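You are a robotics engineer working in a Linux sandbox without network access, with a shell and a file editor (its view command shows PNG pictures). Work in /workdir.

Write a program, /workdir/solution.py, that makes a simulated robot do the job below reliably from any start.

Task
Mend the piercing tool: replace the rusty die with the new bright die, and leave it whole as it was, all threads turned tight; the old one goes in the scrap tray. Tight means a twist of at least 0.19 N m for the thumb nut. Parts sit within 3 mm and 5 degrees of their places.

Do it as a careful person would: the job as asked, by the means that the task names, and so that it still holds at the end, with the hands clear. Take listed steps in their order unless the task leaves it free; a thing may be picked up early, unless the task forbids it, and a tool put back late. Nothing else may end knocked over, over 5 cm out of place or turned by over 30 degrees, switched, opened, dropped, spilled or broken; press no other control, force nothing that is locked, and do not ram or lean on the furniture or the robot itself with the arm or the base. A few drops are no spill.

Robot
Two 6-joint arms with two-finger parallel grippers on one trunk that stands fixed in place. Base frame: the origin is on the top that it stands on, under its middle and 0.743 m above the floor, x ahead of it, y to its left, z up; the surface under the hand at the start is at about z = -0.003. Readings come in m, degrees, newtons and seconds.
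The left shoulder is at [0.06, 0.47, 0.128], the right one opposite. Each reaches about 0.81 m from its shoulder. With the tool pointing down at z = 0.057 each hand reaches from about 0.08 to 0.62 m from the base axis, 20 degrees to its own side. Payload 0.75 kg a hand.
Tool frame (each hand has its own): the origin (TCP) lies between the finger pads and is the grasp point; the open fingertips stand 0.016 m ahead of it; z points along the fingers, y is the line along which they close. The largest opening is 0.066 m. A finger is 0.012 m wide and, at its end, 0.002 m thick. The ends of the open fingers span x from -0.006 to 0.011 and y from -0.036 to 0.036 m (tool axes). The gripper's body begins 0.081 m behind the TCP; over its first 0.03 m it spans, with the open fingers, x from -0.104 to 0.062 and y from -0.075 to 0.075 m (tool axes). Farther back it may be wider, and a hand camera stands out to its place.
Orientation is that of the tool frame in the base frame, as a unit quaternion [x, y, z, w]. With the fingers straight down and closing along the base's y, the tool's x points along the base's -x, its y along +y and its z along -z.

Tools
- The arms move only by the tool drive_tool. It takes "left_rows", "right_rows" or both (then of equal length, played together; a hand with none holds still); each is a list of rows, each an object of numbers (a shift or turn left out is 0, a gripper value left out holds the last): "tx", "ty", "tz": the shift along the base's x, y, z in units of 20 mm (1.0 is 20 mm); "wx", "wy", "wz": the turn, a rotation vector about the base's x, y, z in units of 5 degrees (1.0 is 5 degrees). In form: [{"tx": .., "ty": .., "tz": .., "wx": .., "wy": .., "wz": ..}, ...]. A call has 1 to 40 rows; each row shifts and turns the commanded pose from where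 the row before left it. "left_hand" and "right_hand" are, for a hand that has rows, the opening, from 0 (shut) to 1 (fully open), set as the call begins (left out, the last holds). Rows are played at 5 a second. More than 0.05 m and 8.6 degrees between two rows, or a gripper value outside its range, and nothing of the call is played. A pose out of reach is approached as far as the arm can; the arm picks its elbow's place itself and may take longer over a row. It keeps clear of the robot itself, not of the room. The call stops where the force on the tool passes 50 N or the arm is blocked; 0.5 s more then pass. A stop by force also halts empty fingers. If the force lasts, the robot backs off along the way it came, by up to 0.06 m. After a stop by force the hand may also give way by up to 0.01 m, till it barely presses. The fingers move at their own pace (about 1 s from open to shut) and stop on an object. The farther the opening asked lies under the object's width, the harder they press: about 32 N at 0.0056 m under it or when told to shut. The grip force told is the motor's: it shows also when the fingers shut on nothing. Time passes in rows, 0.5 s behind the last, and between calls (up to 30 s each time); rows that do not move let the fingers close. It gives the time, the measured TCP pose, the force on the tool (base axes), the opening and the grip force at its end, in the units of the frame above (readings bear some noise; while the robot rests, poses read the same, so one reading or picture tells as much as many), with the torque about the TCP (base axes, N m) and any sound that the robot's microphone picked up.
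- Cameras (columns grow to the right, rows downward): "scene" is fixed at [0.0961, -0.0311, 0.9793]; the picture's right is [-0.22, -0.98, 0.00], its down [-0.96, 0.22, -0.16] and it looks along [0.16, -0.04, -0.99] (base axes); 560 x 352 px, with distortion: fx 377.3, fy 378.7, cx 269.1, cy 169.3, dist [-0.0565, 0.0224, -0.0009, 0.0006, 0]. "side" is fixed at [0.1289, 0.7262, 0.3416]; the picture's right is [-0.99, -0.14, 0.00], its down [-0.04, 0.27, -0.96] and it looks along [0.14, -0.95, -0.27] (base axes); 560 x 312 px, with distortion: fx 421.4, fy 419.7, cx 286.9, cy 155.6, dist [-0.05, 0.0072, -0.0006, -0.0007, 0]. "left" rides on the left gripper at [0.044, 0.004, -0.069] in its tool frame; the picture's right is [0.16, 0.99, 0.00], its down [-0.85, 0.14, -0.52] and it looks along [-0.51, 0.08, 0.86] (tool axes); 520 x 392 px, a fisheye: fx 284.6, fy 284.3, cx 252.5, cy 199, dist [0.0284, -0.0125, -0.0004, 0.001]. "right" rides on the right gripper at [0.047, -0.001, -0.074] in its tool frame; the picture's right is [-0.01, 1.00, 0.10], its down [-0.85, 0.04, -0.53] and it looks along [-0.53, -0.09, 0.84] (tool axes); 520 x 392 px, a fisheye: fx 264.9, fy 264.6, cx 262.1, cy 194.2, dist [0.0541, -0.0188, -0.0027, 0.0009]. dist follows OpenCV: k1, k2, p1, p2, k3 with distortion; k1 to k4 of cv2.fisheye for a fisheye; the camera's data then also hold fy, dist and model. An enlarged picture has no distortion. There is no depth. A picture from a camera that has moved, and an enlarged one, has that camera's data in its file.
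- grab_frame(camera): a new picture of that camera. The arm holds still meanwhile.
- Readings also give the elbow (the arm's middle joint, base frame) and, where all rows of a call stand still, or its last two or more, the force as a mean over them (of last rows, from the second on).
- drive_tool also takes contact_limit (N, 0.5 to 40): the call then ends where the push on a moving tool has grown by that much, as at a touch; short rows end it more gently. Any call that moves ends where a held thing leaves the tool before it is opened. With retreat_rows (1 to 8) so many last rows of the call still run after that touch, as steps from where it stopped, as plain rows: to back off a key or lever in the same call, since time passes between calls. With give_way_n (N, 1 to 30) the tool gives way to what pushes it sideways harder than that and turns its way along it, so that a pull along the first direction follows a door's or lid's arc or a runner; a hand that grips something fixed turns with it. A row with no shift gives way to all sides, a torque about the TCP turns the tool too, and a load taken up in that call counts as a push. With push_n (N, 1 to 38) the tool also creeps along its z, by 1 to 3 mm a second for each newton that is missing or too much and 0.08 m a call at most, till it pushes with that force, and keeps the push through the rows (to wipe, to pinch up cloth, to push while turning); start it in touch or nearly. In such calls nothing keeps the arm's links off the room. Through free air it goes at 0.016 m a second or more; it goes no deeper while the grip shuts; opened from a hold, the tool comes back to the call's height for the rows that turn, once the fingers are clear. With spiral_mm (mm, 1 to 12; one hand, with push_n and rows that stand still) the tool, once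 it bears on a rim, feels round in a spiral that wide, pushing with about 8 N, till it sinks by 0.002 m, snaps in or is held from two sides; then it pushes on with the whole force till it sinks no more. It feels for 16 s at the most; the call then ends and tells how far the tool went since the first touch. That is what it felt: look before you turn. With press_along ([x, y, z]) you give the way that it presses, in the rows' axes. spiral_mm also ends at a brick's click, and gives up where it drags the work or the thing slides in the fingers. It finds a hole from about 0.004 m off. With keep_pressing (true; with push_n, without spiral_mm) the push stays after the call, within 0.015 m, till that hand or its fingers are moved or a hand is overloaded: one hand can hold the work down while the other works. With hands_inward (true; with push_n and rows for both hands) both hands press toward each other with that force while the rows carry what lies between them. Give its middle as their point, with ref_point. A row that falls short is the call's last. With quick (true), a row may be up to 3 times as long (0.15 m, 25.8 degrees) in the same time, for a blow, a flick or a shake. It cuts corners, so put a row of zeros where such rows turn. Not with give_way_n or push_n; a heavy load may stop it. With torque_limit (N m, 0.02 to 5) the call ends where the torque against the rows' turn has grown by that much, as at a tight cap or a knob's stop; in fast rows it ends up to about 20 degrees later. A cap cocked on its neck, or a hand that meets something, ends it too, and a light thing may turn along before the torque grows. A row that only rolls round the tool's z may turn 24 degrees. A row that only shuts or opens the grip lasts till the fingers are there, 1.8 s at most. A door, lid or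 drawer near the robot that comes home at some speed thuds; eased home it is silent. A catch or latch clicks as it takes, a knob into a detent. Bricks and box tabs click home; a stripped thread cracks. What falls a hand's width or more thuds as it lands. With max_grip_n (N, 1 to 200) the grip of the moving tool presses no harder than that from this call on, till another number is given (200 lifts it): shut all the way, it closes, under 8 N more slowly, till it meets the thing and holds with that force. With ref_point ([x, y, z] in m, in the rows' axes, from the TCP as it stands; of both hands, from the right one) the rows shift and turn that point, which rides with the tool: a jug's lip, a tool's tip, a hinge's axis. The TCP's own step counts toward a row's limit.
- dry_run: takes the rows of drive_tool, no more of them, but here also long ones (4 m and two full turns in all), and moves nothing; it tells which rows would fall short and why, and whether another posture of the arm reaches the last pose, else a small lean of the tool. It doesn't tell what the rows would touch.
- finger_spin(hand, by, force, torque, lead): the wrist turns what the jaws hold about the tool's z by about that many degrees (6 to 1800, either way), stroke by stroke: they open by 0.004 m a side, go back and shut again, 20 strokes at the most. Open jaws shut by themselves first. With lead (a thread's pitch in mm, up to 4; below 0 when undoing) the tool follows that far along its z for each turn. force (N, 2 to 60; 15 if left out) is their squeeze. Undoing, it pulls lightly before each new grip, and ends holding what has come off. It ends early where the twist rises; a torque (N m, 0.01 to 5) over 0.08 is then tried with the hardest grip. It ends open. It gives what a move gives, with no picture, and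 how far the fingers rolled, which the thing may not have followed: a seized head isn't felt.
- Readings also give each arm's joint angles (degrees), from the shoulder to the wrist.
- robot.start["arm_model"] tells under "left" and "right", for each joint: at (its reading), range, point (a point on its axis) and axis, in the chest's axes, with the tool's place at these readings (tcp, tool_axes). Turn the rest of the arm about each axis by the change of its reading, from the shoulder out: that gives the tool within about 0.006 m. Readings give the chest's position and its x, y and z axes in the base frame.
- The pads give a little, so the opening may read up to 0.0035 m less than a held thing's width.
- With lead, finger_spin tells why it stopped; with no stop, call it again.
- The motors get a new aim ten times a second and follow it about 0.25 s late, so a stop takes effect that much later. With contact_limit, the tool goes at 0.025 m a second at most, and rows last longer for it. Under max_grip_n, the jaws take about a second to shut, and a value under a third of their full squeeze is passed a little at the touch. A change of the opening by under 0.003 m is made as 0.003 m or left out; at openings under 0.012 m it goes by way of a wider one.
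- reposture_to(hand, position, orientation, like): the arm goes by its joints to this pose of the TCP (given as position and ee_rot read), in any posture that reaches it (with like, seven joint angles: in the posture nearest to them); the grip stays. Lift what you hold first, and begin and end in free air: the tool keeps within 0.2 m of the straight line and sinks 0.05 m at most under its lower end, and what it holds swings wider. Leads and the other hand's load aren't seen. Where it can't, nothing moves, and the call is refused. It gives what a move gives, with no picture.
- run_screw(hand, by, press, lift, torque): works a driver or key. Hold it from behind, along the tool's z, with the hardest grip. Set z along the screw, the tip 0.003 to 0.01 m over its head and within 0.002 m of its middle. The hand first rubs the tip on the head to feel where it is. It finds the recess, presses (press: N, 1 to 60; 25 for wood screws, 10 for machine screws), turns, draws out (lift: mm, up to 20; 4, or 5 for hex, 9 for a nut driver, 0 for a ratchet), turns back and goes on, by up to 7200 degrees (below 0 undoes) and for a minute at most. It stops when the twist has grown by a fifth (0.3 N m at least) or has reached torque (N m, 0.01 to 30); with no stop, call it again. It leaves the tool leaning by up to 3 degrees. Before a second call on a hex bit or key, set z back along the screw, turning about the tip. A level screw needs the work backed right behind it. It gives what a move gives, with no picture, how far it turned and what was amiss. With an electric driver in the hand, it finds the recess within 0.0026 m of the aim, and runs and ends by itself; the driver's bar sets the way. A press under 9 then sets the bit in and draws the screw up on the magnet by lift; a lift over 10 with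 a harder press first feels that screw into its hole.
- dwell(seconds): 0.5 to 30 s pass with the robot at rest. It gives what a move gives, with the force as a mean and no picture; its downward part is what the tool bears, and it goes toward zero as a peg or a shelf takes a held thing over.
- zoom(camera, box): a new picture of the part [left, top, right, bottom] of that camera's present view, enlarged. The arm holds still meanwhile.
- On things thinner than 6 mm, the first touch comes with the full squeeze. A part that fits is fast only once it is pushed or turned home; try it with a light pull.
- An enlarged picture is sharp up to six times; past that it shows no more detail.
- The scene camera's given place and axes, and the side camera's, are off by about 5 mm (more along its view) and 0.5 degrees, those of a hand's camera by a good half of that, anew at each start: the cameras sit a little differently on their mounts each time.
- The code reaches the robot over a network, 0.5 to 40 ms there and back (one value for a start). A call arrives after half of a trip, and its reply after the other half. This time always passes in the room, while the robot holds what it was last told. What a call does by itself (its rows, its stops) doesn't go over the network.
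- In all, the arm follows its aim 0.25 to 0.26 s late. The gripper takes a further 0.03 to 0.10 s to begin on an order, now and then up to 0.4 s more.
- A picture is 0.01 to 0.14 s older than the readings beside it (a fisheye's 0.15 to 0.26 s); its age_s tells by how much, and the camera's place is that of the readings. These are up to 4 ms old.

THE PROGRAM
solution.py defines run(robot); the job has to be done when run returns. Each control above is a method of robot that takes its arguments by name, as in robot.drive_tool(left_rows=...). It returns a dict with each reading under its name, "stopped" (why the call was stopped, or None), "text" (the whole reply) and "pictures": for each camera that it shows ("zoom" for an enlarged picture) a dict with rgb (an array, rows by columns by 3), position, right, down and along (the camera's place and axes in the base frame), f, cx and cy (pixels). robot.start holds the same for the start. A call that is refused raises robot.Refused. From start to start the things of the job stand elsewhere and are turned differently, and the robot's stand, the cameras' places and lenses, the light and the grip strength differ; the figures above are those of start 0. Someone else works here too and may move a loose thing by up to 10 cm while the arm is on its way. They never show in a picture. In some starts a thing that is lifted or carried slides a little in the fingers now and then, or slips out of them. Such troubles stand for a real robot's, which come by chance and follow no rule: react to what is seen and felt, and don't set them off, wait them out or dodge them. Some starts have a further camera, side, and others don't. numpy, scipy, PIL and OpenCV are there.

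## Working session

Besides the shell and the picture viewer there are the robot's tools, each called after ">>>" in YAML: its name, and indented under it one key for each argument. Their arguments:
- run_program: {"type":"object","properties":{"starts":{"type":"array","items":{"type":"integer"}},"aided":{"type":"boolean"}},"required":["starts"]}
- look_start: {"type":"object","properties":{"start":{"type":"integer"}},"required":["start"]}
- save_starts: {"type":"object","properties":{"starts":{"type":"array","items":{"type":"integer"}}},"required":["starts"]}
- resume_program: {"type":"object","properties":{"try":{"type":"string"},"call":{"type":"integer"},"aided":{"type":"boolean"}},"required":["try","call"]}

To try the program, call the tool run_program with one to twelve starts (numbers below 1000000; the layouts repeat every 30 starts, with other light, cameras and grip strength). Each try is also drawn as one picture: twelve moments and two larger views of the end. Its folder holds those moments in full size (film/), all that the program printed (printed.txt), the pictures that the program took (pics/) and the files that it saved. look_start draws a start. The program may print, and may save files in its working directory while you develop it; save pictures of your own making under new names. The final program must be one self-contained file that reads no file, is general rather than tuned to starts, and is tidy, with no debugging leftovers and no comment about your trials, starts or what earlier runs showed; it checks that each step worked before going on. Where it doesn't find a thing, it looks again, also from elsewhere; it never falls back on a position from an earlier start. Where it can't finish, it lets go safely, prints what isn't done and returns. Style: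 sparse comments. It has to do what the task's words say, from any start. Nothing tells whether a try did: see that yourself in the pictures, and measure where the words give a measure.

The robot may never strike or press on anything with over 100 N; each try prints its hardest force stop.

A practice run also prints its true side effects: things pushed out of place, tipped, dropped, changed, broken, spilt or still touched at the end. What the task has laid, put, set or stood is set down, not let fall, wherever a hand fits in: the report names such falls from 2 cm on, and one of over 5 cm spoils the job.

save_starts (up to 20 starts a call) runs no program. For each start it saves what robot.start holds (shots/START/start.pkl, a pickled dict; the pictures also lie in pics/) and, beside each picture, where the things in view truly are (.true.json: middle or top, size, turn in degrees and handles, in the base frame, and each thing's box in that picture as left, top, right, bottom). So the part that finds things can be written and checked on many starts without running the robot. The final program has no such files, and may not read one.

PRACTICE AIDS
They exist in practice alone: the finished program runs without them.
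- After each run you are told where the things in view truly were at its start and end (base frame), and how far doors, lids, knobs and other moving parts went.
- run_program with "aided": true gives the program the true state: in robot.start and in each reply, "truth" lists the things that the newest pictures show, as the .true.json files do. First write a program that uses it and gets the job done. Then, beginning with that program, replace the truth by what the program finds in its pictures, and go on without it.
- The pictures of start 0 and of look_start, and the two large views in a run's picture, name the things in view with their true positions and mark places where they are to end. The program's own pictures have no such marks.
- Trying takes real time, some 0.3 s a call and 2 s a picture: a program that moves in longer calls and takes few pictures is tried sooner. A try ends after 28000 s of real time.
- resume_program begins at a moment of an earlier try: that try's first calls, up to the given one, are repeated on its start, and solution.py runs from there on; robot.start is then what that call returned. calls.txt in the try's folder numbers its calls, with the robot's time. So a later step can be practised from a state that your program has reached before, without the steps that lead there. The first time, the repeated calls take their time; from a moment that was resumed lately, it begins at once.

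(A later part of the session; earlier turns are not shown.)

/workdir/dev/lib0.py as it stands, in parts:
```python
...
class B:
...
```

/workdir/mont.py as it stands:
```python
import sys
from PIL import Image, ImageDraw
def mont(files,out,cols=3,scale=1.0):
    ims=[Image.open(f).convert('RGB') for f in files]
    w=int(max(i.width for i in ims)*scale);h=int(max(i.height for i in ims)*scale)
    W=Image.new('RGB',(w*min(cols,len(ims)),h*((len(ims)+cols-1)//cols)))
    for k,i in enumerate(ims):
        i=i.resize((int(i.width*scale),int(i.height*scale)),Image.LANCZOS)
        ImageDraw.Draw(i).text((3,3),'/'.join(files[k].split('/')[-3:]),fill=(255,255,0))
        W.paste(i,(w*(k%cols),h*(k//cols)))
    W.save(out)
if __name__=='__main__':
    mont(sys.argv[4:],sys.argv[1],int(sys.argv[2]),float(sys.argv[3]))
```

>>> run_program:
  starts: [4,0,12,7]
  aided: true

```text
start 4: the program ran to its end; ended at 45 s after 64 calls; force stops 0; side effects: none; picture: runs/005_start4/film.png
truly, at the start (base frame, m): bright die middle [0.122, -0.12, 0.002], turned 174.0 degrees; stripper plate middle [0.254, -0.173, 0.036], turned -96.0 degrees; thumb nut middle [0.259, -0.13, 0.052], turned 45.0 degrees; thumb nut middle [0.249, -0.215, 0.051], turned -96.0 degrees; rusty die middle [0.254, -0.173, 0.02], turned -96.0 degrees; scrap tray top [0.31, 0.07, -0.004], turned -100.0 degrees; die bench bin middle [0.658, 0.402, 0.02], turned -108.0 degrees; tool leaflet middle [0.574, -0.177, 0.116], turned -98.0 degrees
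truly, at the end (base frame, m): bright die middle [0.122, -0.12, 0.002], turned 174.0 degrees; stripper plate middle [0.254, -0.173, 0.036], turned -96.0 degrees; thumb nut middle [0.259, -0.13, 0.052], turned 45.0 degrees; thumb nut middle [0.249, -0.215, 0.051], turned -96.0 degrees; rusty die middle [0.254, -0.173, 0.02], turned -96.0 degrees; scrap tray top [0.31, 0.07, -0.004], turned -100.0 degrees; scrap tray middle [0.31, 0.07, 0.006], turned -100.0 degrees; die bench bin middle [0.658, 0.402, 0.02], turned -108.0 degrees; tool leaflet middle [0.574, -0.177, 0.116], turned -98.0 degrees
 T [0.01, 0.02, -0.03] w 0.0659 0.0 q [56.6, 4.1, 0.0, 109.3, 0.6, 68.3, -117.2] None
y t 24.3 p [ 0.2524 -0.1742  0.1027] err mm [-1.6 -1.2 -3.3] rot [-0.1  0.8  0.4] F [2.9, 2.8, -0.1] T [-0.07, 0.0, 0.06] w 0.0659 0.0 q [56.6, 4.0, 0.0, 109.7, 0.7, 66.9, -28.1] None
y t 27.3 p [ 0.2529 -0.1762  0.1028] err mm [-1.1 -3.2 -3.2] rot [-1.1 -0.4  0. ] F [2.5, 0.9, -1.2] T [-0.03, 0.05, 0.03] w 0.0659 0.1 q [57.2, 3.8, 0.0, 110.0, -1.0, 66.9, 63.5] None
y t 29.2 p [ 0.2521 -0.1775  0.1042] err mm [-1.9 -4.5 -1.8] rot [-1.7  0.1  0.3] F [-0.8, -3.0, -0.8] T [0.04, -0.03, 0.01] w 0.0659 0.1 q [57.2, 3.9, 0.0, 109.5, -0.9, 68.1, 108.3] None
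y t 31.0 p [ 0.2512 -0.1778  0.1044] err mm [-2.8 -4.8 -1.6] rot [-2.2  0.5  0.2] F [-1.8, -3.3, -0.7] T [0.05, -0.06, 0.05] w 0.0659 0.0 q [57.3, 4.2, 0.0, 109.2, -0.8, 68.6, 153.3] None
y t 34.1 p [ 0.2534 -0.1749  0.1021] err mm [-0.6 -1.9 -3.9] rot [-1.1 -0.6 -0.8] F [3.0, 3.3, 0.6] T [-0.06, 0.0, -0.04] w 0.0659 0.0 q [57.4, 4.0, 0.0, 109.8, -1.1, 66.7, 64.5] None
t t 35.1 p [ 0.2524 -0.1733  0.123 ] err mm [-1.6 -0.3 -3. ] rot [-1.3 -0.5 -0.2] F [1.7, 3.0, 0.4] T [-0.04, 0.05, 0.0] w 0.0659 0.0 q [52.6, -4.3, 0.0, 116.7, 9.5, 56.8, 54.2] None
t t 36.7 p [ 0.2518 -0.1767  0.1246] err mm [-2.2 -3.7 -1.4] rot [-0.4 -0.4  0.2] F [-1.8, -4.9, -0.9] T [0.04, 0.02, 0.02] w 0.0659 0.3 q [61.2, 10.1, 0.0, 98.6, -7.8, 84.8, 68.7] None
t t 37.9 p [ 0.253  -0.1732  0.1213] err mm [-1.  -0.2 -4.7] rot [-1.5 -0.8  0.2] F [2.6, 3.1, 0.1] T [-0.06, 0.0, -0.05] w 0.0659 0.1 q [51.3, 8.8, 0.0, 100.8, 10.3, 80.8, 54.6] None
t t 39.4 p [ 0.2529 -0.1737  0.1222] err mm [-1.1 -0.7 -3.8] rot [-1.1 -0.  -0.3] F [1.7, 3.0, 0.6] T [-0.03, 0.02, 0.04] w 0.0659 0.0 q [64.8, -1.1, 0.0, 113.4, -15.8, 63.1, 77.5] None
p t 40.6 p [ 0.2492 -0.117   0.1033] err mm [-4.8 -4.  -2.7] rot [-0.8 -0.8  0.2] F [-2.8, -4.2, -1.3] T [0.0, -0.07, -0.03] w 0.0659 0.1 q [62.4, 12.1, 0.0, 98.6, -1.2, 69.7, 68.6] None
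p t 42.1 p [ 0.2513 -0.231   0.1055] err mm [-2.7  2.  -0.5] rot [-0.9 -0.4  0. ] F [1.1, 3.0, -0.2] T [-0.06, 0.0, 0.0] w 0.0659 0.0 q [51.9, -4.5, 0.0, 119.4, -1.0, 65.6, 58.2] None
p t 43.5 p [ 0.2531 -0.3101  0.1572] err mm [-0.9  2.9  1.2] rot [-0.5 -0.5  0.2] F [1.6, 2.9, 0.6] T [-0.01, -0.05, 0.02] w 0.0659 0.0 q [40.2, -18.8, 0.0, 123.2, -0.7, 75.6, 46.3] None
p t 45.4 p [ 0.1831 -0.1776  0.1542] err mm [-0.9 -4.6 -1.8] rot [-0.8 -0.6  0.2] F [-0.7, -3.7, -0.5] T [0.08, -0.03, 0.04] w 0.0659 0.1 q [67.7, -5.6, 0.0, 110.8, -0.9, 75.5, 73.8] None

start 0: the program ran to its end; ended at 50 s after 65 calls; force stops 0; side effects: none; picture: runs/005_start0/film.png
truly, at the start (base frame, m): bright die middle [0.409, -0.205, 0.006], turned 168.0 degrees; stripper plate middle [0.293, -0.108, 0.039], turned -94.0 degrees; thumb nut middle [0.297, -0.068, 0.052], turned -94.0 degrees; thumb nut middle [0.29, -0.147, 0.054], turned 5.0 degrees; rusty die middle [0.293, -0.108, 0.024], turned -94.0 degrees; scrap tray top [0.233, 0.076, 0.001], turned -131.0 degrees; scrap tray middle [0.233, 0.076, 0.012], turned -131.0 degrees; tool leaflet middle [0.607, -0.159, 0.138], turned -101.0 degrees
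truly, at the end (base frame, m): bright die middle [0.409, -0.205, 0.006], turned 168.0 degrees; stripper plate middle [0.293, -0.108, 0.039], turned -94.0 degrees; thumb nut middle [0.297, -0.068, 0.052], turned -94.0 degrees; thumb nut middle [0.29, -0.147, 0.054], turned 5.0 degrees; rusty die middle [0.293, -0.108, 0.024], turned -94.0 degrees; scrap tray top [0.233, 0.076, 0.001], turned -131.0 degrees; scrap tray middle [0.233, 0.076, 0.012], turned -131.0 degrees; tool leaflet middle [0.607, -0.159, 0.138], turned -101.0 degrees
T [-0.04, 0.01, -0.04] w 0.0661 0.2 q [56.9, 17.6, 0.0, 89.7, 0.0, 75.0, -118.5] None
y t 27.7 p [ 0.2903 -0.1095  0.1024] err mm [-2.7 -1.5 -6.6] rot [-0.4  1.6  0.7] F [2.0, 3.2, 0.0] T [-0.02, -0.01, 0.05] w 0.0661 0.1 q [56.9, 17.6, 0.0, 90.6, 1.1, 73.2, -30.1] None
y t 30.8 p [ 0.2928 -0.1117  0.1015] err mm [-0.2 -3.7 -7.5] rot [-0.7  0.3  0.2] F [2.5, 1.6, -0.6] T [0.01, -0.09, 0.07] w 0.0661 0.0 q [57.0, 17.2, 0.0, 91.5, -0.1, 72.1, 60.8] None
y t 32.7 p [ 0.2917 -0.1134  0.1017] err mm [-1.3 -5.4 -7.3] rot [-1.7 -0.1  0.1] F [0.5, -0.8, -2.0] T [-0.02, 0.04, 0.08] w 0.0661 0.0 q [57.4, 17.2, 0.0, 91.5, -1.0, 72.6, 106.6] None
y t 34.6 p [ 0.2915 -0.1143  0.1047] err mm [-1.5 -6.3 -4.3] rot [-2.1  0.1  0.4] F [-1.2, -1.7, 0.0] T [0.05, -0.06, 0.07] w 0.0661 0.0 q [57.5, 17.2, 0.0, 90.8, -1.2, 73.8, 151.5] None
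y t 37.8 p [ 0.2905 -0.1101  0.1017] err mm [-2.5 -2.1 -7.3] rot [-0.8 -0.1 -0.4] F [2.4, 4.9, -0.2] T [-0.08, -0.03, -0.05] w 0.0661 0.2 q [57.5, 17.2, 0.0, 91.4, -0.4, 72.0, 62.0] None
t t 38.9 p [ 0.2901 -0.1094  0.1217] err mm [-2.9 -1.4 -7.3] rot [-1.   0.1 -0.1] F [3.0, 4.6, 0.2] T [-0.05, -0.02, -0.08] w 0.0661 0.0 q [53.6, 8.9, 0.0, 100.5, 9.8, 59.6, 53.5] None
t t 40.4 p [ 0.291  -0.1119  0.1271] err mm [-2.  -3.9 -1.9] rot [-0.1  0.1  0.3] F [-3.1, -5.4, -0.7] T [0.01, 0.04, 0.05] w 0.0661 0.1 q [60.6, 24.0, 0.0, 77.2, -7.2, 92.0, 64.9] None
t t 41.7 p [ 0.2924 -0.1093  0.1217] err mm [-0.6 -1.3 -7.3] rot [-1.1 -0.1 -0. ] F [3.2, 3.2, 1.2] T [-0.1, -0.02, 0.0] w 0.0661 0.1 q [52.1, 22.4, 0.0, 80.7, 11.1, 87.1, 54.7] None
t t 43.2 p [ 0.2915 -0.1106  0.1221] err mm [-1.5 -2.6 -6.9] rot [-0.5  0.7  0.3] F [2.3, 2.7, 0.1] T [-0.07, 0.07, 0.03] w 0.0661 0.2 q [63.2, 11.8, 0.0, 96.5, -14.2, 66.4, 71.9] None
p t 44.6 p [ 0.2863 -0.0515  0.107 ] err mm [-6.7 -3.5 -2. ] rot [-0.4 -0.4 -0. ] F [-2.6, -4.1, -1.5] T [0.0, -0.03, -0.05] w 0.0661 0.0 q [61.8, 25.6, 0.0, 77.2, -0.5, 77.3, 65.9] None
p t 46.1 p [ 0.2928 -0.169   0.1057] err mm [-0.2 -1.  -3.3] rot [-0.5  0.1 -0. ] F [2.8, 5.2, -0.1] T [-0.03, -0.04, -0.04] w 0.0661 0.0 q [52.4, 8.5, 0.0, 103.1, -0.2, 68.9, 56.4] None
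p t 47.6 p [ 0.2921 -0.2481  0.1597] err mm [-0.9 -0.1  0.7] rot [-0.  -0.1  0.1] F [2.8, 2.6, 0.8] T [0.03, -0.07, -0.04] w 0.0661 0.1 q [43.7, -5.6, 0.0, 109.7, 0.0, 75.9, 47.6] None
p t 49.5 p [ 0.2225 -0.116   0.1567] err mm [-0.5 -8.  -2.3] rot [-0.2 -0.2  0.2] F [-1.4, -4.3, -0.7] T [0.07, 0.01, 0.08] w 0.0661 0.0 q [65.5, 7.2, 0.0, 94.7, -0.2, 78.3, 69.2] None

start 12: the program ran to its end; ended at 49 s after 65 calls; force stops 0; side effects: none; picture: runs/005_start12/film.png
truly, at the start (base frame, m): bright die middle [0.013, -0.187, 0.007], turned -64.0 degrees; stripper plate middle [0.217, -0.074, 0.041], turned -88.0 degrees; thumb nut middle [0.215, -0.032, 0.057], turned -173.0 degrees; thumb nut middle [0.218, -0.116, 0.055], turned -88.0 degrees; rusty die middle [0.217, -0.074, 0.025], turned -88.0 degrees; scrap tray top [0.215, 0.169, 0.001], turned -67.0 degrees; scrap tray middle [0.215, 0.169, 0.011], turned -67.0 degrees; tool leaflet middle [0.57, -0.145, 0.134], turned -87.0 degrees
truly, at the end (base frame, m): bright die middle [0.013, -0.187, 0.007], turned -64.0 degrees; stripper plate middle [0.217, -0.074, 0.041], turned -88.0 degrees; thumb nut middle [0.215, -0.032, 0.057], turned -173.0 degrees; thumb nut middle [0.218, -0.116, 0.055], turned -88.0 degrees; rusty die middle [0.217, -0.074, 0.025], turned -88.0 degrees; scrap tray top [0.215, 0.169, 0.001], turned -67.0 degrees; scrap tray middle [0.215, 0.169, 0.011], turned -67.0 degrees; tool leaflet middle [0.57, -0.145, 0.134], turned -87.0 degrees; die bench bin middle [0.535, 0.525, 0.026], turned -26.0 degrees
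 [-1.9, -5.1, -0.9] T [0.05, 0.03, -0.04] w 0.066 0.1 q [68.0, 16.6, 0.0, 90.9, 0.5, 74.7, -113.2] None
y t 27.0 p [ 0.2162 -0.0754  0.1064] err mm [-0.8 -1.4 -4.6] rot [-0.7  1.   0.2] F [2.0, 4.5, -0.5] T [0.01, 0.05, 0.05] w 0.066 0.1 q [68.1, 16.6, 0.0, 91.3, 0.8, 73.2, -24.5] None
y t 30.1 p [ 0.2165 -0.0781  0.1036] err mm [-0.5 -4.1 -7.4] rot [-1.1  0.1  0.3] F [0.7, 0.0, -1.1] T [0.06, 0.01, 0.07] w 0.066 0.2 q [68.4, 16.4, 0.0, 92.2, -0.4, 72.6, 66.2] None
y t 32.0 p [ 0.2155 -0.0788  0.1036] err mm [-1.5 -4.8 -7.4] rot [-1.9 -0.4 -0.1] F [0.3, -1.5, -1.5] T [0.05, 0.01, 0.04] w 0.066 0.0 q [68.8, 16.4, 0.0, 92.2, -1.0, 72.9, 112.0] None
y t 33.8 p [ 0.2145 -0.0791  0.1081] err mm [-2.5 -5.1 -2.9] rot [-2.2  0.   0.4] F [-1.8, -5.1, -0.5] T [0.08, 0.01, 0.03] w 0.066 0.0 q [68.8, 16.4, 0.0, 91.4, -0.8, 74.2, 156.5] None
y t 37.1 p [ 0.2145 -0.074   0.1064] err mm [-2.5  0.  -4.6] rot [-0.6 -0.1 -0.4] F [2.3, 5.2, 0.1] T [-0.05, 0.01, -0.09] w 0.066 0.1 q [68.8, 16.4, 0.0, 91.7, -0.3, 72.5, 67.3] None
t t 38.2 p [ 0.2168 -0.0739  0.1254] err mm [-0.2  0.1 -5.6] rot [-1.3 -0.3 -0.6] F [1.9, 4.0, -0.1] T [-0.02, 0.01, -0.02] w 0.066 0.0 q [65.9, 7.5, 0.0, 101.6, 6.1, 58.4, 61.9] None
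t t 39.7 p [ 0.2159 -0.0781  0.1285] err mm [-1.1 -4.1 -2.5] rot [-0.2 -0.1  0.2] F [-1.9, -6.0, -1.2] T [0.03, 0.05, 0.07] w 0.066 0.1 q [70.7, 24.0, 0.0, 76.9, -5.1, 93.5, 68.9] None
t t 40.9 p [ 0.2173 -0.0746  0.124 ] err mm [ 0.3 -0.6 -7. ] rot [-1.3 -0.4 -0.3] F [2.2, 6.0, 0.3] T [-0.07, 0.01, -0.06] w 0.066 0.0 q [62.5, 20.1, 0.0, 83.9, 12.4, 84.1, 58.8] None
t t 42.5 p [ 0.2162 -0.0755  0.1261] err mm [-0.8 -1.5 -4.9] rot [-0.9 -0.1 -0.1] F [1.3, 5.3, 0.0] T [-0.09, 0.07, 0.01] w 0.066 0.0 q [75.3, 12.7, 0.0, 94.4, -15.6, 70.5, 78.1] None
p t 43.8 p [ 0.2148 -0.0194  0.108 ] err mm [-2.2 -5.4 -3. ] rot [-0.8 -0.6 -0.3] F [-2.4, -5.7, -1.8] T [0.03, -0.06, -0.07] w 0.066 0.0 q [71.4, 26.1, 0.0, 76.2, -0.9, 78.4, 69.8] None
p t 45.5 p [ 0.2159 -0.1362  0.1078] err mm [-1.1 -2.2 -3.2] rot [-0.8 -0.4 -0.3] F [1.4, 4.3, 0.4] T [-0.04, 0.0, -0.09] w 0.066 0.0 q [65.3, 6.3, 0.0, 105.7, -0.6, 68.7, 63.8] None
p t 46.9 p [ 0.217  -0.2114  0.1606] err mm [ 0.   2.6 -0.4] rot [-0.3 -0.3 -0.3] F [1.9, 3.4, 0.9] T [0.02, -0.03, -0.01] w 0.066 0.0 q [59.1, -9.0, 0.0, 113.2, -0.5, 75.9, 57.5] None
p t 48.8 p [ 0.1444 -0.0787  0.1595] err mm [-2.6 -4.7 -1.5] rot [-0.7 -0.4  0.1] F [-0.6, -4.5, -2.3] T [0.06, 0.0, 0.05] w 0.066 0.0 q [78.1, 9.3, 0.0, 91.3, -0.5, 80.0, 76.2] None

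start 7: the program ran to its end; ended at 50 s after 65 calls; force stops 0; side effects: none; picture: runs/005_start7/film.png
truly, at the start (base frame, m): bright die middle [0.207, -0.262, 0.002], turned 86.0 degrees; stripper plate middle [0.339, -0.168, 0.036], turned -85.0 degrees; thumb nut middle [0.336, -0.126, 0.05], turned -85.0 degrees; thumb nut middle [0.343, -0.21, 0.05], turned -85.0 degrees; rusty die middle [0.339, -0.168, 0.02], turned -85.0 degrees; scrap tray top [0.339, 0.073, -0.004], turned -43.0 degrees; scrap tray middle [0.339, 0.073, 0.008], turned -43.0 degrees; tool leaflet middle [0.605, -0.105, 0.128], turned -86.0 degrees
truly, at the end (base frame, m): bright die middle [0.207, -0.262, 0.002], turned 86.0 degrees; stripper plate middle [0.339, -0.168, 0.036], turned -85.0 degrees; thumb nut middle [0.336, -0.126, 0.05], turned -85.0 degrees; thumb nut middle [0.343, -0.21, 0.05], turned -85.0 degrees; rusty die middle [0.339, -0.168, 0.02], turned -85.0 degrees; scrap tray top [0.339, 0.073, -0.004], turned -43.0 degrees; scrap tray middle [0.339, 0.073, 0.008], turned -43.0 degrees; tool leaflet middle [0.605, -0.105, 0.128], turned -86.0 degrees
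 0.4] T [-0.01, 0.04, -0.04] w 0.0659 0.1 q [47.1, 14.2, 0.0, 95.4, 0.4, 72.4, -137.6] None
y t 28.2 p [ 0.3364 -0.1682  0.1004] err mm [-2.6 -0.2 -5.6] rot [-0.2  1.3  0.6] F [2.9, 3.2, -0.1] T [0.0, 0.02, 0.03] w 0.0659 0.0 q [47.1, 14.2, 0.0, 96.1, 0.8, 70.7, -48.8] None
y t 31.3 p [ 0.3386 -0.1698  0.0996] err mm [-0.4 -1.8 -6.4] rot [-0.8  0.3  0.4] F [3.4, 3.5, 0.2] T [-0.07, 0.0, 0.06] w 0.0659 0.1 q [47.3, 14.2, 0.0, 96.3, -0.3, 70.4, 41.9] None
y t 33.2 p [ 0.3377 -0.1718  0.0996] err mm [-1.3 -3.8 -6.4] rot [-1.7  0.3  0.2] F [-0.3, 0.6, -2.3] T [0.04, -0.05, 0.07] w 0.0659 0.0 q [47.5, 14.2, 0.0, 96.3, -1.0, 70.9, 87.5] None
y t 35.1 p [ 0.3361 -0.172   0.1012] err mm [-2.9 -4.  -4.8] rot [-1.9  0.8  0.6] F [-1.9, -1.9, -1.2] T [0.0, -0.07, 0.03] w 0.0659 0.1 q [47.5, 14.2, 0.0, 95.9, -0.7, 71.7, 132.1] None
y t 38.2 p [ 0.337  -0.1687  0.0992] err mm [-2.  -0.7 -6.8] rot [-0.8  0.3 -0.2] F [3.1, 3.0, -0.8] T [-0.02, 0.03, -0.07] w 0.0659 0.1 q [47.5, 14.2, 0.0, 96.4, -0.3, 70.3, 42.8] None
t t 39.3 p [ 0.3381 -0.1687  0.1201] err mm [-0.9 -0.7 -5.9] rot [-1.2  0.3 -0.3] F [3.7, 4.7, -0.1] T [-0.05, 0.02, -0.04] w 0.0659 0.0 q [42.3, 7.1, 0.0, 103.3, 11.8, 61.1, 32.8] None
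t t 40.9 p [ 0.3361 -0.1721  0.1238] err mm [-2.9 -4.1 -2.2] rot [-0.1  0.3  0.2] F [-3.3, -4.2, -0.9] T [0.06, 0.01, 0.02] w 0.0659 0.1 q [51.6, 19.3, 0.0, 85.1, -9.1, 87.7, 47.7] None
t t 42.2 p [ 0.3386 -0.1685  0.1222] err mm [-0.4 -0.5 -3.8] rot [-0.9 -0.2 -0.3] F [2.7, 3.6, 0.8] T [-0.03, 0.03, -0.01] w 0.0659 0.0 q [42.7, 19.9, 0.0, 84.5, 9.4, 87.2, 36.6] None
t t 43.8 p [ 0.3389 -0.1691  0.12  ] err mm [-0.1 -1.1 -6. ] rot [-1.   0.5 -0.2] F [4.2, 3.9, 0.0] T [-0.02, 0.05, 0.02] w 0.0659 0.1 q [53.1, 7.8, 0.0, 102.5, -13.7, 62.4, 53.7] None
p t 45.1 p [ 0.3332 -0.1113  0.1022] err mm [-5.8 -3.3 -3.8] rot [-0.8 -0.4  0.2] F [-3.7, -4.3, -0.4] T [0.01, -0.04, -0.02] w 0.0659 0.0 q [53.0, 21.3, 0.0, 85.0, -0.8, 74.1, 48.0] None
p t 46.6 p [ 0.3385 -0.2275  0.1007] err mm [-0.5  0.5 -5.3] rot [-0.7  0.2 -0.2] F [3.0, 2.8, 0.0] T [-0.03, -0.01, 0.0] w 0.0659 0.1 q [41.2, 7.0, 0.0, 106.2, -0.4, 67.4, 36.5] None
p t 48.1 p [ 0.3387 -0.307   0.1532] err mm [-0.3  1.  -2.8] rot [-0.3  0.1 -0.1] F [3.5, 2.6, 0.3] T [0.0, -0.07, -0.04] w 0.0659 0.1 q [30.4, -4.8, 0.0, 110.1, -0.2, 75.0, 25.6] None
p t 50.0 p [ 0.2668 -0.1729  0.1529] err mm [-2.2 -4.9 -3.1] rot [-0.6 -0.   0. ] F [-2.0, -4.1, -1.7] T [0.05, 0.0, 0.02] w 0.0659 0.1 q [55.4, 2.4, 0.0, 101.5, -0.3, 76.5, 50.4] None
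```

```bash
cd /workdir/runs; python3 ../mont.py /tmp/m.png 4 0.8 005_start0/00{2,3,4,6}*.png 005_start12/00{2,3,4,6}*.png 005_start7/00{3,4,6}*.png 005_start7/019*.png
```

```text
(no output)
```

View /tmp/m.png

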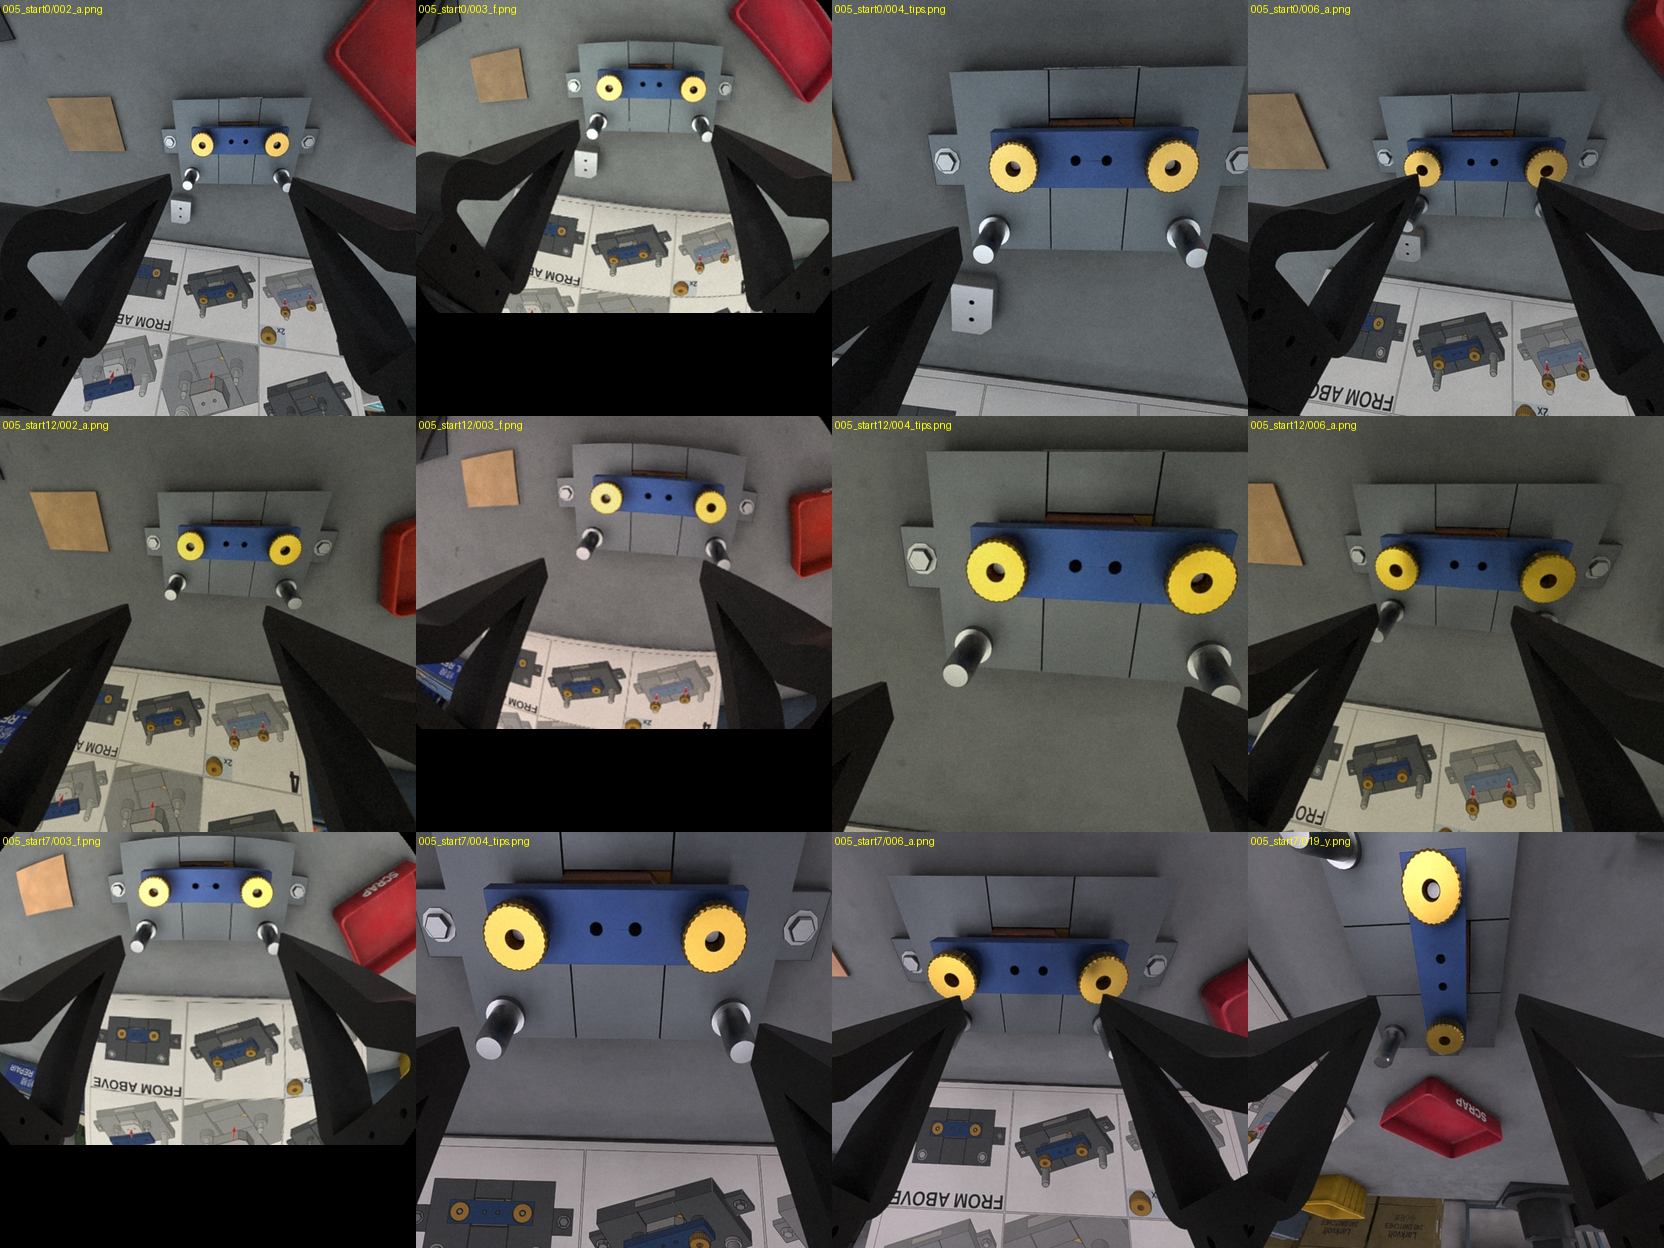

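```bash
cd /workdir; cat > dev/a_geom.py <<'E'
"""Mend the piercing tool: swap its rusty die for the bright one and rebuild it."""
import cv2
import numpy as np
from scipy.spatial.transform import Rotation

MM = 1e-3
DEG = np.pi / 180
UP = np.array([0.0, 0.0, 1.0])
DOWN = np.diag([-1.0, 1.0, -1.0])


class Trouble(Exception):
    """A step that did not work out."""


# ---------------------------------------------------------------- geometry

def rot(vector):
    return Rotation.from_rotvec(vector).as_matrix()


def rotvec(matrix):
    return Rotation.from_matrix(matrix[:3, :3]).as_rotvec()


def pose(turn=None, place=(0, 0, 0)):
    T = np.eye(4)
    T[:3, :3] = np.eye(3) if turn is None else turn[:3, :3]
    T[:3, 3] = place
    return T


def flat(place, yaw=0.0):
    return pose(rot(UP * yaw), place)


def shift(x=0.0, y=0.0, z=0.0):
    return pose(place=(x, y, z))


def inv(T):
    return pose(T[:3, :3].T, -T[:3, :3].T @ T[:3, 3])


def carry(T, points):
    return np.asarray(points) @ T[:3, :3].T + T[:3, 3]


def yaw_of(T):
    return np.arctan2(-T[0, 1], T[1, 1])


def tilt_of(T):
    return np.arccos(min(1.0, abs(T[2, 2])))


def wrap(angle, period=2 * np.pi):
    return (angle + period / 2) % period - period / 2


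def norm(v):
    return np.linalg.norm(v, axis=-1)


def unit(v):
    return v / (norm(v)[..., None] + 1e-12)


def gap(A, B):
    """Shift and turn, in base axes, that lead from pose B to pose A."""
    return np.r_[A[:3, 3] - B[:3, 3], rotvec(A[:3, :3] @ B[:3, :3].T)]


def moved(T, step):
    return pose(rot(step[3:6]) @ T[:3, :3], T[:3, 3] + step[:3])

E
cat > dev/b_vision.py <<'E'

# ---------------------------------------------------------------- pictures

class View:
    """A picture with its lens and the camera's pose."""

    def __init__(self, data):
        self.rgb = np.asarray(data["rgb"])
        self.height, self.width = self.rgb.shape[:2]
        axes = np.column_stack([data["right"], data["down"], data["along"]])
        self.pose = pose(rot(rotvec(axes)), data["position"])
        self.focal = np.array([data["f"], data.get("fy", data["f"])], float)
        self.centre = np.array([data["cx"], data["cy"]], float)
        self.model, self.dist = data.get("model"), data.get("dist")
        self.tone = cv2.GaussianBlur(np.sqrt(self.rgb.astype(np.float32) + 4), (0, 0), 0.7)

    @property
    def eye(self):
        return self.pose[:3, 3]

    def depth(self, points):
        return (points - self.eye) @ self.pose[:3, 2]

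    def project(self, points):
        local = (points - self.eye) @ self.pose[:3, :3]
        plane = local[..., :2] / np.maximum(local[..., 2:], 1e-4)
        r = norm(plane)[..., None] + 1e-9
        if self.model == "fisheye":
            t = np.arctan(r)
            plane = plane * t / r * (1 + sum(k * t ** (2 * i + 2) for i, k in enumerate(self.dist)))
        elif self.dist is not None:
            r = np.minimum(r, 1.3)
            plane = plane * (1 + self.dist[0] * r ** 2 + self.dist[1] * r ** 4)
        return plane * self.focal + self.centre

    def rays(self, pixels):
        plane = (np.asarray(pixels, float) - self.centre) / self.focal
        return unit(np.concatenate([plane, np.ones_like(plane[..., :1])], -1)) @ self.pose[:3, :3].T

    def on_level(self, pixels, z):
        rays = self.rays(pixels)
        return self.eye + rays * ((z - self.eye[2]) / np.minimum(rays[..., 2:], -1e-3))

    def shows(self, pixels, margin=2):
        return np.all((pixels > margin) & (pixels < np.array([self.width, self.height]) - 1 - margin), -1)

    def colours(self, points):
        return sample(self.tone, self.project(points)) ** 2


def sample(image, pixels):
    grid = np.clip(pixels, -1e4, 1e4).astype(np.float32).reshape(len(pixels), -1, 2)
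    values = cv2.remap(image, grid, None, cv2.INTER_LINEAR, borderMode=cv2.BORDER_REPLICATE)
    return values.reshape(pixels.shape[:-1] + image.shape[2:])


# ---------------------------------------------------------------- part models

STEP, DARK, GROOVE = range(3)


class Shape:
    """Edge samples and convex solids of a rigid part.

    A DARK edge is darker on the side that its `across` vector points to.
    """

    def __init__(self):
        self.points, self.along, self.across = (np.zeros((0, 3)) for _ in range(3))
        self.kinds = np.zeros(0, int)
        self.solids = []

    def add(self, points, along, across, kinds):
        self.points = np.vstack([self.points, points])
        self.along = np.vstack([self.along, np.broadcast_to(along, points.shape)])
        self.across = np.vstack([self.across, np.broadcast_to(across, points.shape)])
        self.kinds = np.r_[self.kinds, np.broadcast_to(kinds, len(points))]

    def line(self, a, b, kind=STEP, pitch=2.0):
        a, b = np.array(a, float), np.array(b, float)
        count = max(2, int(norm(b - a) / pitch))
        steps = np.linspace(0, 1, count + 2)[1:-1, None]
        self.add(a + steps * (b - a), unit(b - a), np.cross(unit(b - a), UP), kind)

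    def outline(self, corners, z, kind=STEP, pitch=2.0):
        for a, b in zip(corners, np.roll(corners, -1, 0)):
            self.line((*a, z), (*b, z), kind, pitch)

    def ring(self, centre, radius, kind=STEP, hole=False, count=20):
        out = np.c_[circle((0, 0), 1, count), np.zeros(count)]
        self.add(np.array(centre) + radius * out, np.cross(UP, out), -out if hole else out, kind)

    def prism(self, corners, low, high):
        sides = unit(np.roll(corners, -1, 0) - corners)
        normals = np.c_[sides[:, 1], -sides[:, 0], np.zeros(len(sides))]
        offsets = np.sum(normals[:, :2] * corners, 1)
        self.solids.append((np.vstack([normals, UP, -UP]), np.r_[offsets, high, -low]))

    def at(self, T, scale=1.0):
        out, R = Shape(), T[:3, :3]
        out.add(carry(T, self.points * scale), self.along @ R.T, self.across @ R.T, self.kinds)
        out.solids = [(n @ R.T, d * scale + n @ R.T @ T[:3, 3]) for n, d in self.solids]
        return out

    def bulk(self):
        out = Shape()
        out.solids = self.solids
        return out

    def __add__(self, other):
        out = self.at(np.eye(4))
        out.add(other.points, other.along, other.across, other.kinds)
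        out.solids = self.solids + other.solids
        return out

    def hides(self, eye, points):
        rays = unit(eye - points)
        hidden = np.zeros(len(points), bool)
        for normals, offsets in self.solids:
            room = offsets - 0.15 * MM - points @ normals.T
            rate = rays @ normals.T
            reach = room / np.where(abs(rate) < 1e-9, 1e-9, rate)
            enter = np.where(rate <= -1e-9, reach, 0).max(1)
            leave = np.where(rate > -1e-9, reach, np.inf).min(1)
            hidden |= np.maximum(enter, 0) < np.minimum(leave, norm(eye - points))
        return hidden


def circle(centre, radius, count=12):
    angles = np.arange(count) * 2 * np.pi / count
    return np.array(centre) + radius * np.c_[np.cos(angles), np.sin(angles)]


def rectangle(x0, x1, y0, y1):
    return np.array([(x0, y0), (x1, y0), (x1, y1), (x0, y1)], float)


# ---------------------------------------------------------------- fitting models to pictures

class Edges:
    """The edges that a picture shows across each visible sample of a shape."""

    def __init__(self, view, shape, reach):
        pixels = view.project(shape.points)
        seen = view.shows(pixels, 4) & (view.depth(shape.points) > 0.02)
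        seen[seen] = ~shape.hides(view.eye, shape.points[seen])
        self.index = np.flatnonzero(seen)
        self.points, self.pixels, self.kinds = shape.points[seen], pixels[seen], shape.kinds[seen]
        if len(self.index) < 8:
            raise Trouble("the part is out of sight")
        along = unit(view.project(self.points + 0.1 * MM * shape.along[seen]) - self.pixels)
        across = view.project(self.points + 0.1 * MM * shape.across[seen]) - self.pixels
        normals = along[:, ::-1] * (1, -1)
        self.normals = normals * np.where(np.sum(normals * across, 1) < 0, -1, 1)[:, None]
        steps = np.arange(-reach - 4, reach + 4.1, 0.5)
        spots = self.pixels[:, None] + steps[None, :, None] * self.normals[:, None]
        tone = np.mean([sample(view.tone, spots + k * along[:, None]) for k in (-1.5, 0, 1.5)], 0)
        grey = tone.mean(2)
        slope = np.roll(tone, -2, 1) - np.roll(tone, 2, 1)
        trough = np.minimum(np.roll(grey, 6, 1), np.roll(grey, -6, 1)) - grey
        response = np.choose(self.kinds[:, None], [norm(slope) / 3 ** 0.5, -slope.mean(2), trough])
        before, here, after = response[:, 7:-9], response[:, 8:-8], response[:, 9:-7]
        peak = (here > before) & (here >= after) & (here > 0.15)
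        self.offsets = steps[8:-8] + np.where(peak, 0.25 * (after - before) / (2 * here - before - after + 1e-6), 0)
        self.strength = np.where(peak, here ** 2 / (here ** 2 + 0.5 ** 2) * (1 + here / 4), 0)

    def match(self, expected, blur):
        """Soft choice of an edge near each expected offset, and its weight."""
        weights = self.strength * np.exp(-0.5 * ((self.offsets - expected[:, None]) / blur) ** 2)
        total = weights.sum(1)
        return (weights * self.offsets).sum(1) / (total + 1e-9), total / (total + 0.3)


class Fit:
    """Moves a shape about `pivot` until its edges lie on those of the picture.

    `freedom` holds the expected errors: three shifts and turns in the pivot's axes, and the size.
    """

    def __init__(self, view, shape, pivot, freedom, reach=12):
        freedom = np.r_[freedom, np.zeros(7 - len(freedom))]
        local = shape.at(inv(pivot))
        x = np.zeros(7)

        def placed(x):
            step = x * freedom
            return pivot @ pose(rot(step[3:6]), step[:3]), 1 + step[6]

        def offsets(x):
            T, size = placed(x)
            pixels = view.project(carry(T, local.points[edges.index] * size))
            return np.sum((pixels - edges.pixels) * edges.normals, 1)

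        cover = getattr(view, "cover", Shape())
        for span, blurs in ((reach, np.geomspace(reach / 2, 2, 7)), (5, (2, 1.5, 1.2, 1, 0.8, 0.8))):
            edges = Edges(view, local.at(*placed(x)) + cover, span)
            slopes = np.column_stack([offsets(x + 0.01 * e) - offsets(x) for e in np.eye(7)]) / 0.01
            for blur in blurs:
                now = offsets(x)
                found, weights = edges.match(now, blur)
                weighted = slopes.T * weights / (2 * blur) ** 2
                information = weighted @ slopes + np.eye(7)
                x += np.linalg.solve(information, weighted @ (found - now) - x)
        self.pose, self.size = placed(x)
        self.motion = self.pose @ inv(pivot)
        self.spread = np.linalg.inv(information) * np.outer(freedom, freedom)
        self.edges, self.found, self.weights = edges, found, weights
        self.share = np.mean(weights > 0.4)
        self.count = int(np.sum(weights > 0.4))

E
cat > dev/dbg.py <<'E'
def overlay(view, fits, name=None, k=2, gamma=0.7):
    im=(255*(view.rgb/255.)**gamma).astype(np.uint8)
    im=cv2.resize(im,None,fx=k,fy=k,interpolation=cv2.INTER_CUBIC)
    for f in fits:
        for p,w in zip(f.edges.pixels,f.weights):
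            cv2.circle(im,tuple(np.round(((p+.5)*k-.5)*16).astype(int).tolist()),16,(0,255,0) if w>.4 else (255,0,0),-1,cv2.LINE_AA,4)
    if name: cv2.imwrite(name,im[...,::-1])
    return im
def sheet(ims,name,cols=3):
    h=max(i.shape[0] for i in ims);w=max(i.shape[1] for i in ims)
    W=np.zeros((h*((len(ims)+cols-1)//cols),w*cols,3),np.uint8)
    for k,i in enumerate(ims): W[h*(k//cols):h*(k//cols)+i.shape[0],w*(k%cols):w*(k%cols)+i.shape[1]]=i
    cv2.imwrite(name,W[...,::-1])
E
cat > dev/t1.py <<'E'
import pickle,glob,sys
for f in ('a_geom','b_vision','dbg'): exec(open(f'/workdir/dev/{f}.py').read())
np.set_printoptions(precision=2,suppress=True,linewidth=200)
D=dict(bx=79.2,by0=-42,by1=65,bz=22.5,gx=24,px=54,py=15,pz0=36,pz1=47,hx=8.3,hr=2.9,Px=61,Py=50,Pz=62,Pr=6.3,cz=27.5,cr=10.5,ex=104,ey0=-4.5,ey1=27.5,ez=6,wx=93,wy=11.5,wr=8.7,wz=7.5,pk=17.6)
def model(d):
    g=type('g',(),d); s=Shape()
    def ln(a,b,n,kind=STEP): s.line(a,b,kind,norm(np.array(a,float)-b)/(n+.5))
    def ol(c,z,ns):
        for a,b,n in zip(c,np.roll(c,-1,0),ns): ln((*a,z),(*b,z),n)
    b=rectangle(-g.bx,g.bx,g.by0,g.by1); ol(b,g.bz,(40,26,40,26)); s.prism(b,0,g.bz)
    p=rectangle(-g.px,g.px,-g.py,g.py); ol(p,g.pz1,(50,14,50,14)); ol(p,g.pz0,(50,14,50,14)); s.prism(p,g.pz0,g.pz1)
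    s.prism(rectangle(-24,24,-18,18),17,36)
    for k in (-1,1):
        ln((k*g.gx,g.by0,g.bz),(k*g.gx,-18,g.bz),16,GROOVE); ln((k*g.gx,18,g.bz),(k*g.gx,g.by1,g.bz),30,GROOVE)
        s.ring((k*g.hx,0,g.pz1),g.hr,DARK,True,16)
        s.ring((k*g.Px,g.Py,g.Pz),g.Pr,DARK); s.prism(circle((k*g.Px,g.Py),7.7),g.bz,g.Pz-1.5)
        s.ring((k*g.Px,g.Py,g.cz),g.cr)
        e=rectangle(*sorted((k*g.bx,k*g.ex)),g.ey0,g.ey1)
        ln((k*g.ex,g.ey0,g.ez),(k*g.ex,g.ey1,g.ez),10); ln((k*g.bx,g.ey0,g.ez),(k*g.ex,g.ey0,g.ez),8); ln((k*g.bx,g.ey1,g.ez),(k*g.ex,g.ey1,g.ez),8)
        s.ring((k*g.wx,g.wy,g.wz),g.wr,DARK); s.prism(circle((k*g.wx,g.wy),6.5),g.wz,g.wz+5)
        s.prism(circle((k*40,0),14),53,65); s.prism(circle((k*40,0),9),22,53)
    return s
def fingers(w):
    from scipy.spatial import ConvexHull
    s=Shape()
    for k in (-1,1):
        P=[(x,k*(w/2+y),z) for z,xs,ys in ((.019,(-.008,.008),(-.003,.006)),(-.05,(-.03,.03),(-.003,.04))) for x in xs for y in ys]
        e=ConvexHull(P).equations; s.solids.append((e[:,:3],-e[:,3]))
    return s
def hand_pose(st,side='right'): return pose(Rotation.from_quat(st[side+'_ee_rot']).as_matrix(),st[side+'_position'])
def load(run):
    st=pickle.load(open(run+'/start.pkl','rb')); t=[t for t in st['truth'] if t['name']=='stripper plate'][0]
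    s=t['size'][0]/.108; T=flat(np.array(t['centre'])-[0,0,.0415*s],t['yaw']*DEG)
    return st,T,s
if __name__=='__main__':
  out=[]
  for run in sorted(glob.glob('/workdir/runs/005_*')):
    st,T,s=load(run); M=model(D).at(T,s*MM); corr=np.eye(4); ims=[]
    for f in sorted(glob.glob(run+'/0*.pkl')):
        d=pickle.load(open(f,'rb'))
        if 'model' in d['pic'] or 'scene' in f: continue
        v=View(d['pic']); H=hand_pose(d['state']); p0=v.pose.copy(); best=None
        rng=np.random.default_rng(0)
        for i in range(40):
            C=corr if i==0 else moved(corr@H,rng.normal(size=6)*[.004,.004,.003,.02,.02,.02])@inv(H)
            v.pose=C@p0; v.cover=fingers(.066).at(C@H)
            F=Fit(v,M,pose(place=(C@H)[:3,3]),[.01]*3+[.06]*3,14)
            if best is None or F.count>best[0].count: best=F,inv(F.motion)@C
            if best[0].share>.72 and i>2: break
        F,corr=best
        print(f[-22:],'%.2f'%F.share,F.count,gap(corr@H,H)/([MM]*3+[DEG]*3))
        ims.append(overlay(v,[F],k=1)); out.append((run,f,corr))
    sheet(ims[:24:2],'/tmp/o_'+run.split('_')[-1]+'.png',4)
  pickle.dump(out,open('/tmp/corr.pkl','wb'))
E
time python3 dev/t1.py | awk 'NR%2==0'
```

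```text
05_start0/004_tips.pkl 0.89 438 [-3.42  3.5   4.43  1.06  0.3  -0.5 ]
s/005_start0/006_a.pkl 0.88 362 [ 0.46  3.65  8.52  0.78  0.01 -0.79]
s/005_start0/009_d.pkl 0.89 361 [-0.86  3.78  4.92  0.92 -0.19 -0.87]
s/005_start0/011_d.pkl 0.90 352 [-6.64  3.9   2.48  0.69  0.04 -0.59]
s/005_start0/013_d.pkl 0.91 362 [-2.86  5.53  4.62  1.03  0.07 -0.74]
s/005_start0/015_d.pkl 0.88 355 [-4.76  1.09  3.2   0.59  0.18 -0.72]
s/005_start0/017_d.pkl 0.88 371 [-4.58  3.35  7.29  0.55  0.03 -0.74]
s/005_start0/019_y.pkl 0.82 370 [-4.39 -0.76  4.17  1.61  0.45 -2.88]
s/005_start0/021_y.pkl 0.86 424 [-0.4  -2.    3.56  1.25  1.01 -0.93]
s/005_start0/023_y.pkl 0.89 370 [-3.76  4.35  4.38  0.88 -0.28  1.38]
s/005_start0/025_y.pkl 0.93 381 [0.72 2.77 3.85 1.14 0.73 1.27]
s/005_start0/027_t.pkl 0.89 402 [-3.89  2.93  3.08 -1.19 -0.45 -0.54]
s/005_start0/029_t.pkl 0.93 363 [-1.77  3.26  4.21 -0.86 -1.01 -0.15]
s/005_start0/031_p.pkl 0.90 361 [-4.17 -3.8   6.57  1.39 -2.33 -0.48]
s/005_start0/033_p.pkl 0.93 345 [-0.76 10.97  2.39  0.3   0.37  0.1 ]
/005_start12/002_a.pkl 0.39 202 [11.6   6.28  2.24 -3.49 -0.76  1.07]
/005_start12/005_a.pkl 0.85 415 [-0.1  -3.31  4.19 -3.53 -0.37  2.01]
/005_start12/008_d.pkl 0.83 342 [ 0.57 -1.88 -4.19 -3.44 -1.21  2.36]
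/005_start12/010_d.pkl 0.82 332 [10.77 -4.76 -3.9  -3.49 -1.41  1.72]
/005_start12/012_d.pkl 0.83 340 [ 4.73 -6.97 -4.16 -3.44 -1.43  1.99]
/005_start12/014_d.pkl 0.81 329 [ 4.84 -0.76 -4.43 -3.49 -1.45  2.16]
/005_start12/016_d.pkl 0.82 344 [ 5.9  -3.83 -7.51 -3.2  -1.53  2.  ]
/005_start12/018_y.pkl 0.84 364 [ 3.88 -6.49 -4.46 -3.46 -0.97 -0.5 ]
/005_start12/020_y.pkl 0.86 361 [  6.07 -12.01  -4.01  -3.65  -1.34  -0.33]
/005_start12/022_y.pkl 0.76 326 [ 3.91 -9.8  -3.66 -3.48 -0.66  4.89]
/005_start12/024_y.pkl 0.82 366 [10.27 -4.69 -4.31 -2.96 -0.62  4.46]
/005_start12/026_y.pkl 0.84 352 [ 5.89 -3.9  -4.15 -3.44 -1.36  1.79]
/005_start12/028_t.pkl 0.80 345 [ 6.83 -3.59 -2.98 -0.7  -1.18  1.5 ]
/005_start12/030_t.pkl 0.85 398 [ 7.84 -2.84 -3.91 -3.27 -0.21  1.1 ]
/005_start12/032_p.pkl 0.46 184 [-2.85 -2.78  3.44 -0.77 -6.73  2.59]
/005_start12/034_p.pkl 0.43 166 [  3.53  -8.87 -12.13  -5.91  -5.56   1.93]
05_start4/004_tips.pkl 0.87 425 [-5.46  2.3  -1.77  0.55  0.75  0.04]
s/005_start4/006_a.pkl 0.89 370 [-0.94  2.53  3.15  0.5   0.42 -0.36]
s/005_start4/009_d.pkl 0.88 362 [-1.89  1.11 -0.27  0.47  0.33 -0.47]
s/005_start4/011_d.pkl 0.89 340 [-8.11  2.54 -2.7   0.16  0.41 -0.12]
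s/005_start4/013_d.pkl 0.89 349 [-4.8   4.46 -1.2   0.41  0.44 -0.3 ]
s/005_start4/015_d.pkl 0.89 356 [-4.99  0.22 -2.09  0.28  0.59 -0.31]
s/005_start4/017_d.pkl 0.90 368 [-5.01  1.33  1.28  0.21  0.55 -0.34]
s/005_start4/019_y.pkl 0.89 343 [-4.45 -5.22 -1.24  0.41  0.98 -1.94]
s/005_start4/021_y.pkl 0.90 429 [ 2.63 -5.31 -1.82  0.43  0.88 -0.65]
s/005_start4/023_y.pkl 0.90 365 [-5.67  1.   -1.73  0.19  0.73  1.61]
s/005_start4/025_y.pkl 0.96 327 [ 2.11  1.95 -1.89  0.69  0.71  2.1 ]
s/005_start4/027_t.pkl 0.89 389 [-4.7   2.   -4.45 -1.95  0.2   0.16]
s/005_start4/029_t.pkl 0.88 346 [-4.98  2.06 -0.05 -1.   -0.74  0.16]
s/005_start4/031_p.pkl 0.90 342 [-4.66 -5.39 -0.15  0.58 -1.18 -0.2 ]
s/005_start4/033_p.pkl 0.94 386 [-4.88 10.93 -2.8   0.06  0.32  0.43]
s/005_start7/002_a.pkl 0.89 448 [-5.24 -2.54  1.55 -0.07 -2.98  0.92]
s/005_start7/005_a.pkl 0.81 392 [-8.98  7.11  7.14  0.42 -2.23  1.64]
s/005_start7/008_d.pkl 0.87 344 [-6.11  6.81 -5.41  0.07 -2.04  1.7 ]
s/005_start7/010_d.pkl 0.90 351 [ 0.96  6.72 -3.08  0.49 -2.19  1.48]
s/005_start7/012_d.pkl 0.90 354 [-3.3   2.61 -2.54  0.61 -2.17  1.65]
s/005_start7/014_d.pkl 0.91 359 [-3.1  10.92 -3.48  0.5  -2.23  1.79]
s/005_start7/016_d.pkl 0.86 350 [-3.24  6.87 -5.76  0.5  -2.67  1.65]
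s/005_start7/018_y.pkl 0.88 363 [-3.08  5.61 -4.1   0.27 -2.45 -1.49]
s/005_start7/020_y.pkl 0.86 312 [-1.4   6.34 -3.87  0.42 -2.37 -0.98]
s/005_start7/022_y.pkl 0.94 290 [-1.72  5.77 -2.85  0.33 -2.19  4.25]
s/005_start7/024_y.pkl 0.80 334 [-2.03  7.18 -2.82  0.93 -2.26  3.56]
s/005_start7/026_y.pkl 0.86 350 [-2.94  6.59 -3.02  0.59 -2.42 -0.7 ]
s/005_start7/028_t.pkl 0.85 378 [-3.    7.17 -3.82  3.85 -2.18  1.58]
s/005_start7/030_t.pkl 0.81 352 [-4.75  9.   -0.93  0.66 -1.51  1.87]
s/005_start7/032_p.pkl 0.59 230 [ 3.07 19.35 -3.34  0.14  0.48  3.01]
s/005_start7/034_p.pkl 0.99 385 [ 2.73 -2.51 -2.28  0.81 -1.97  1.17]
real	0m11.444s
user	0m11.327s
sys	0m0.247s
```

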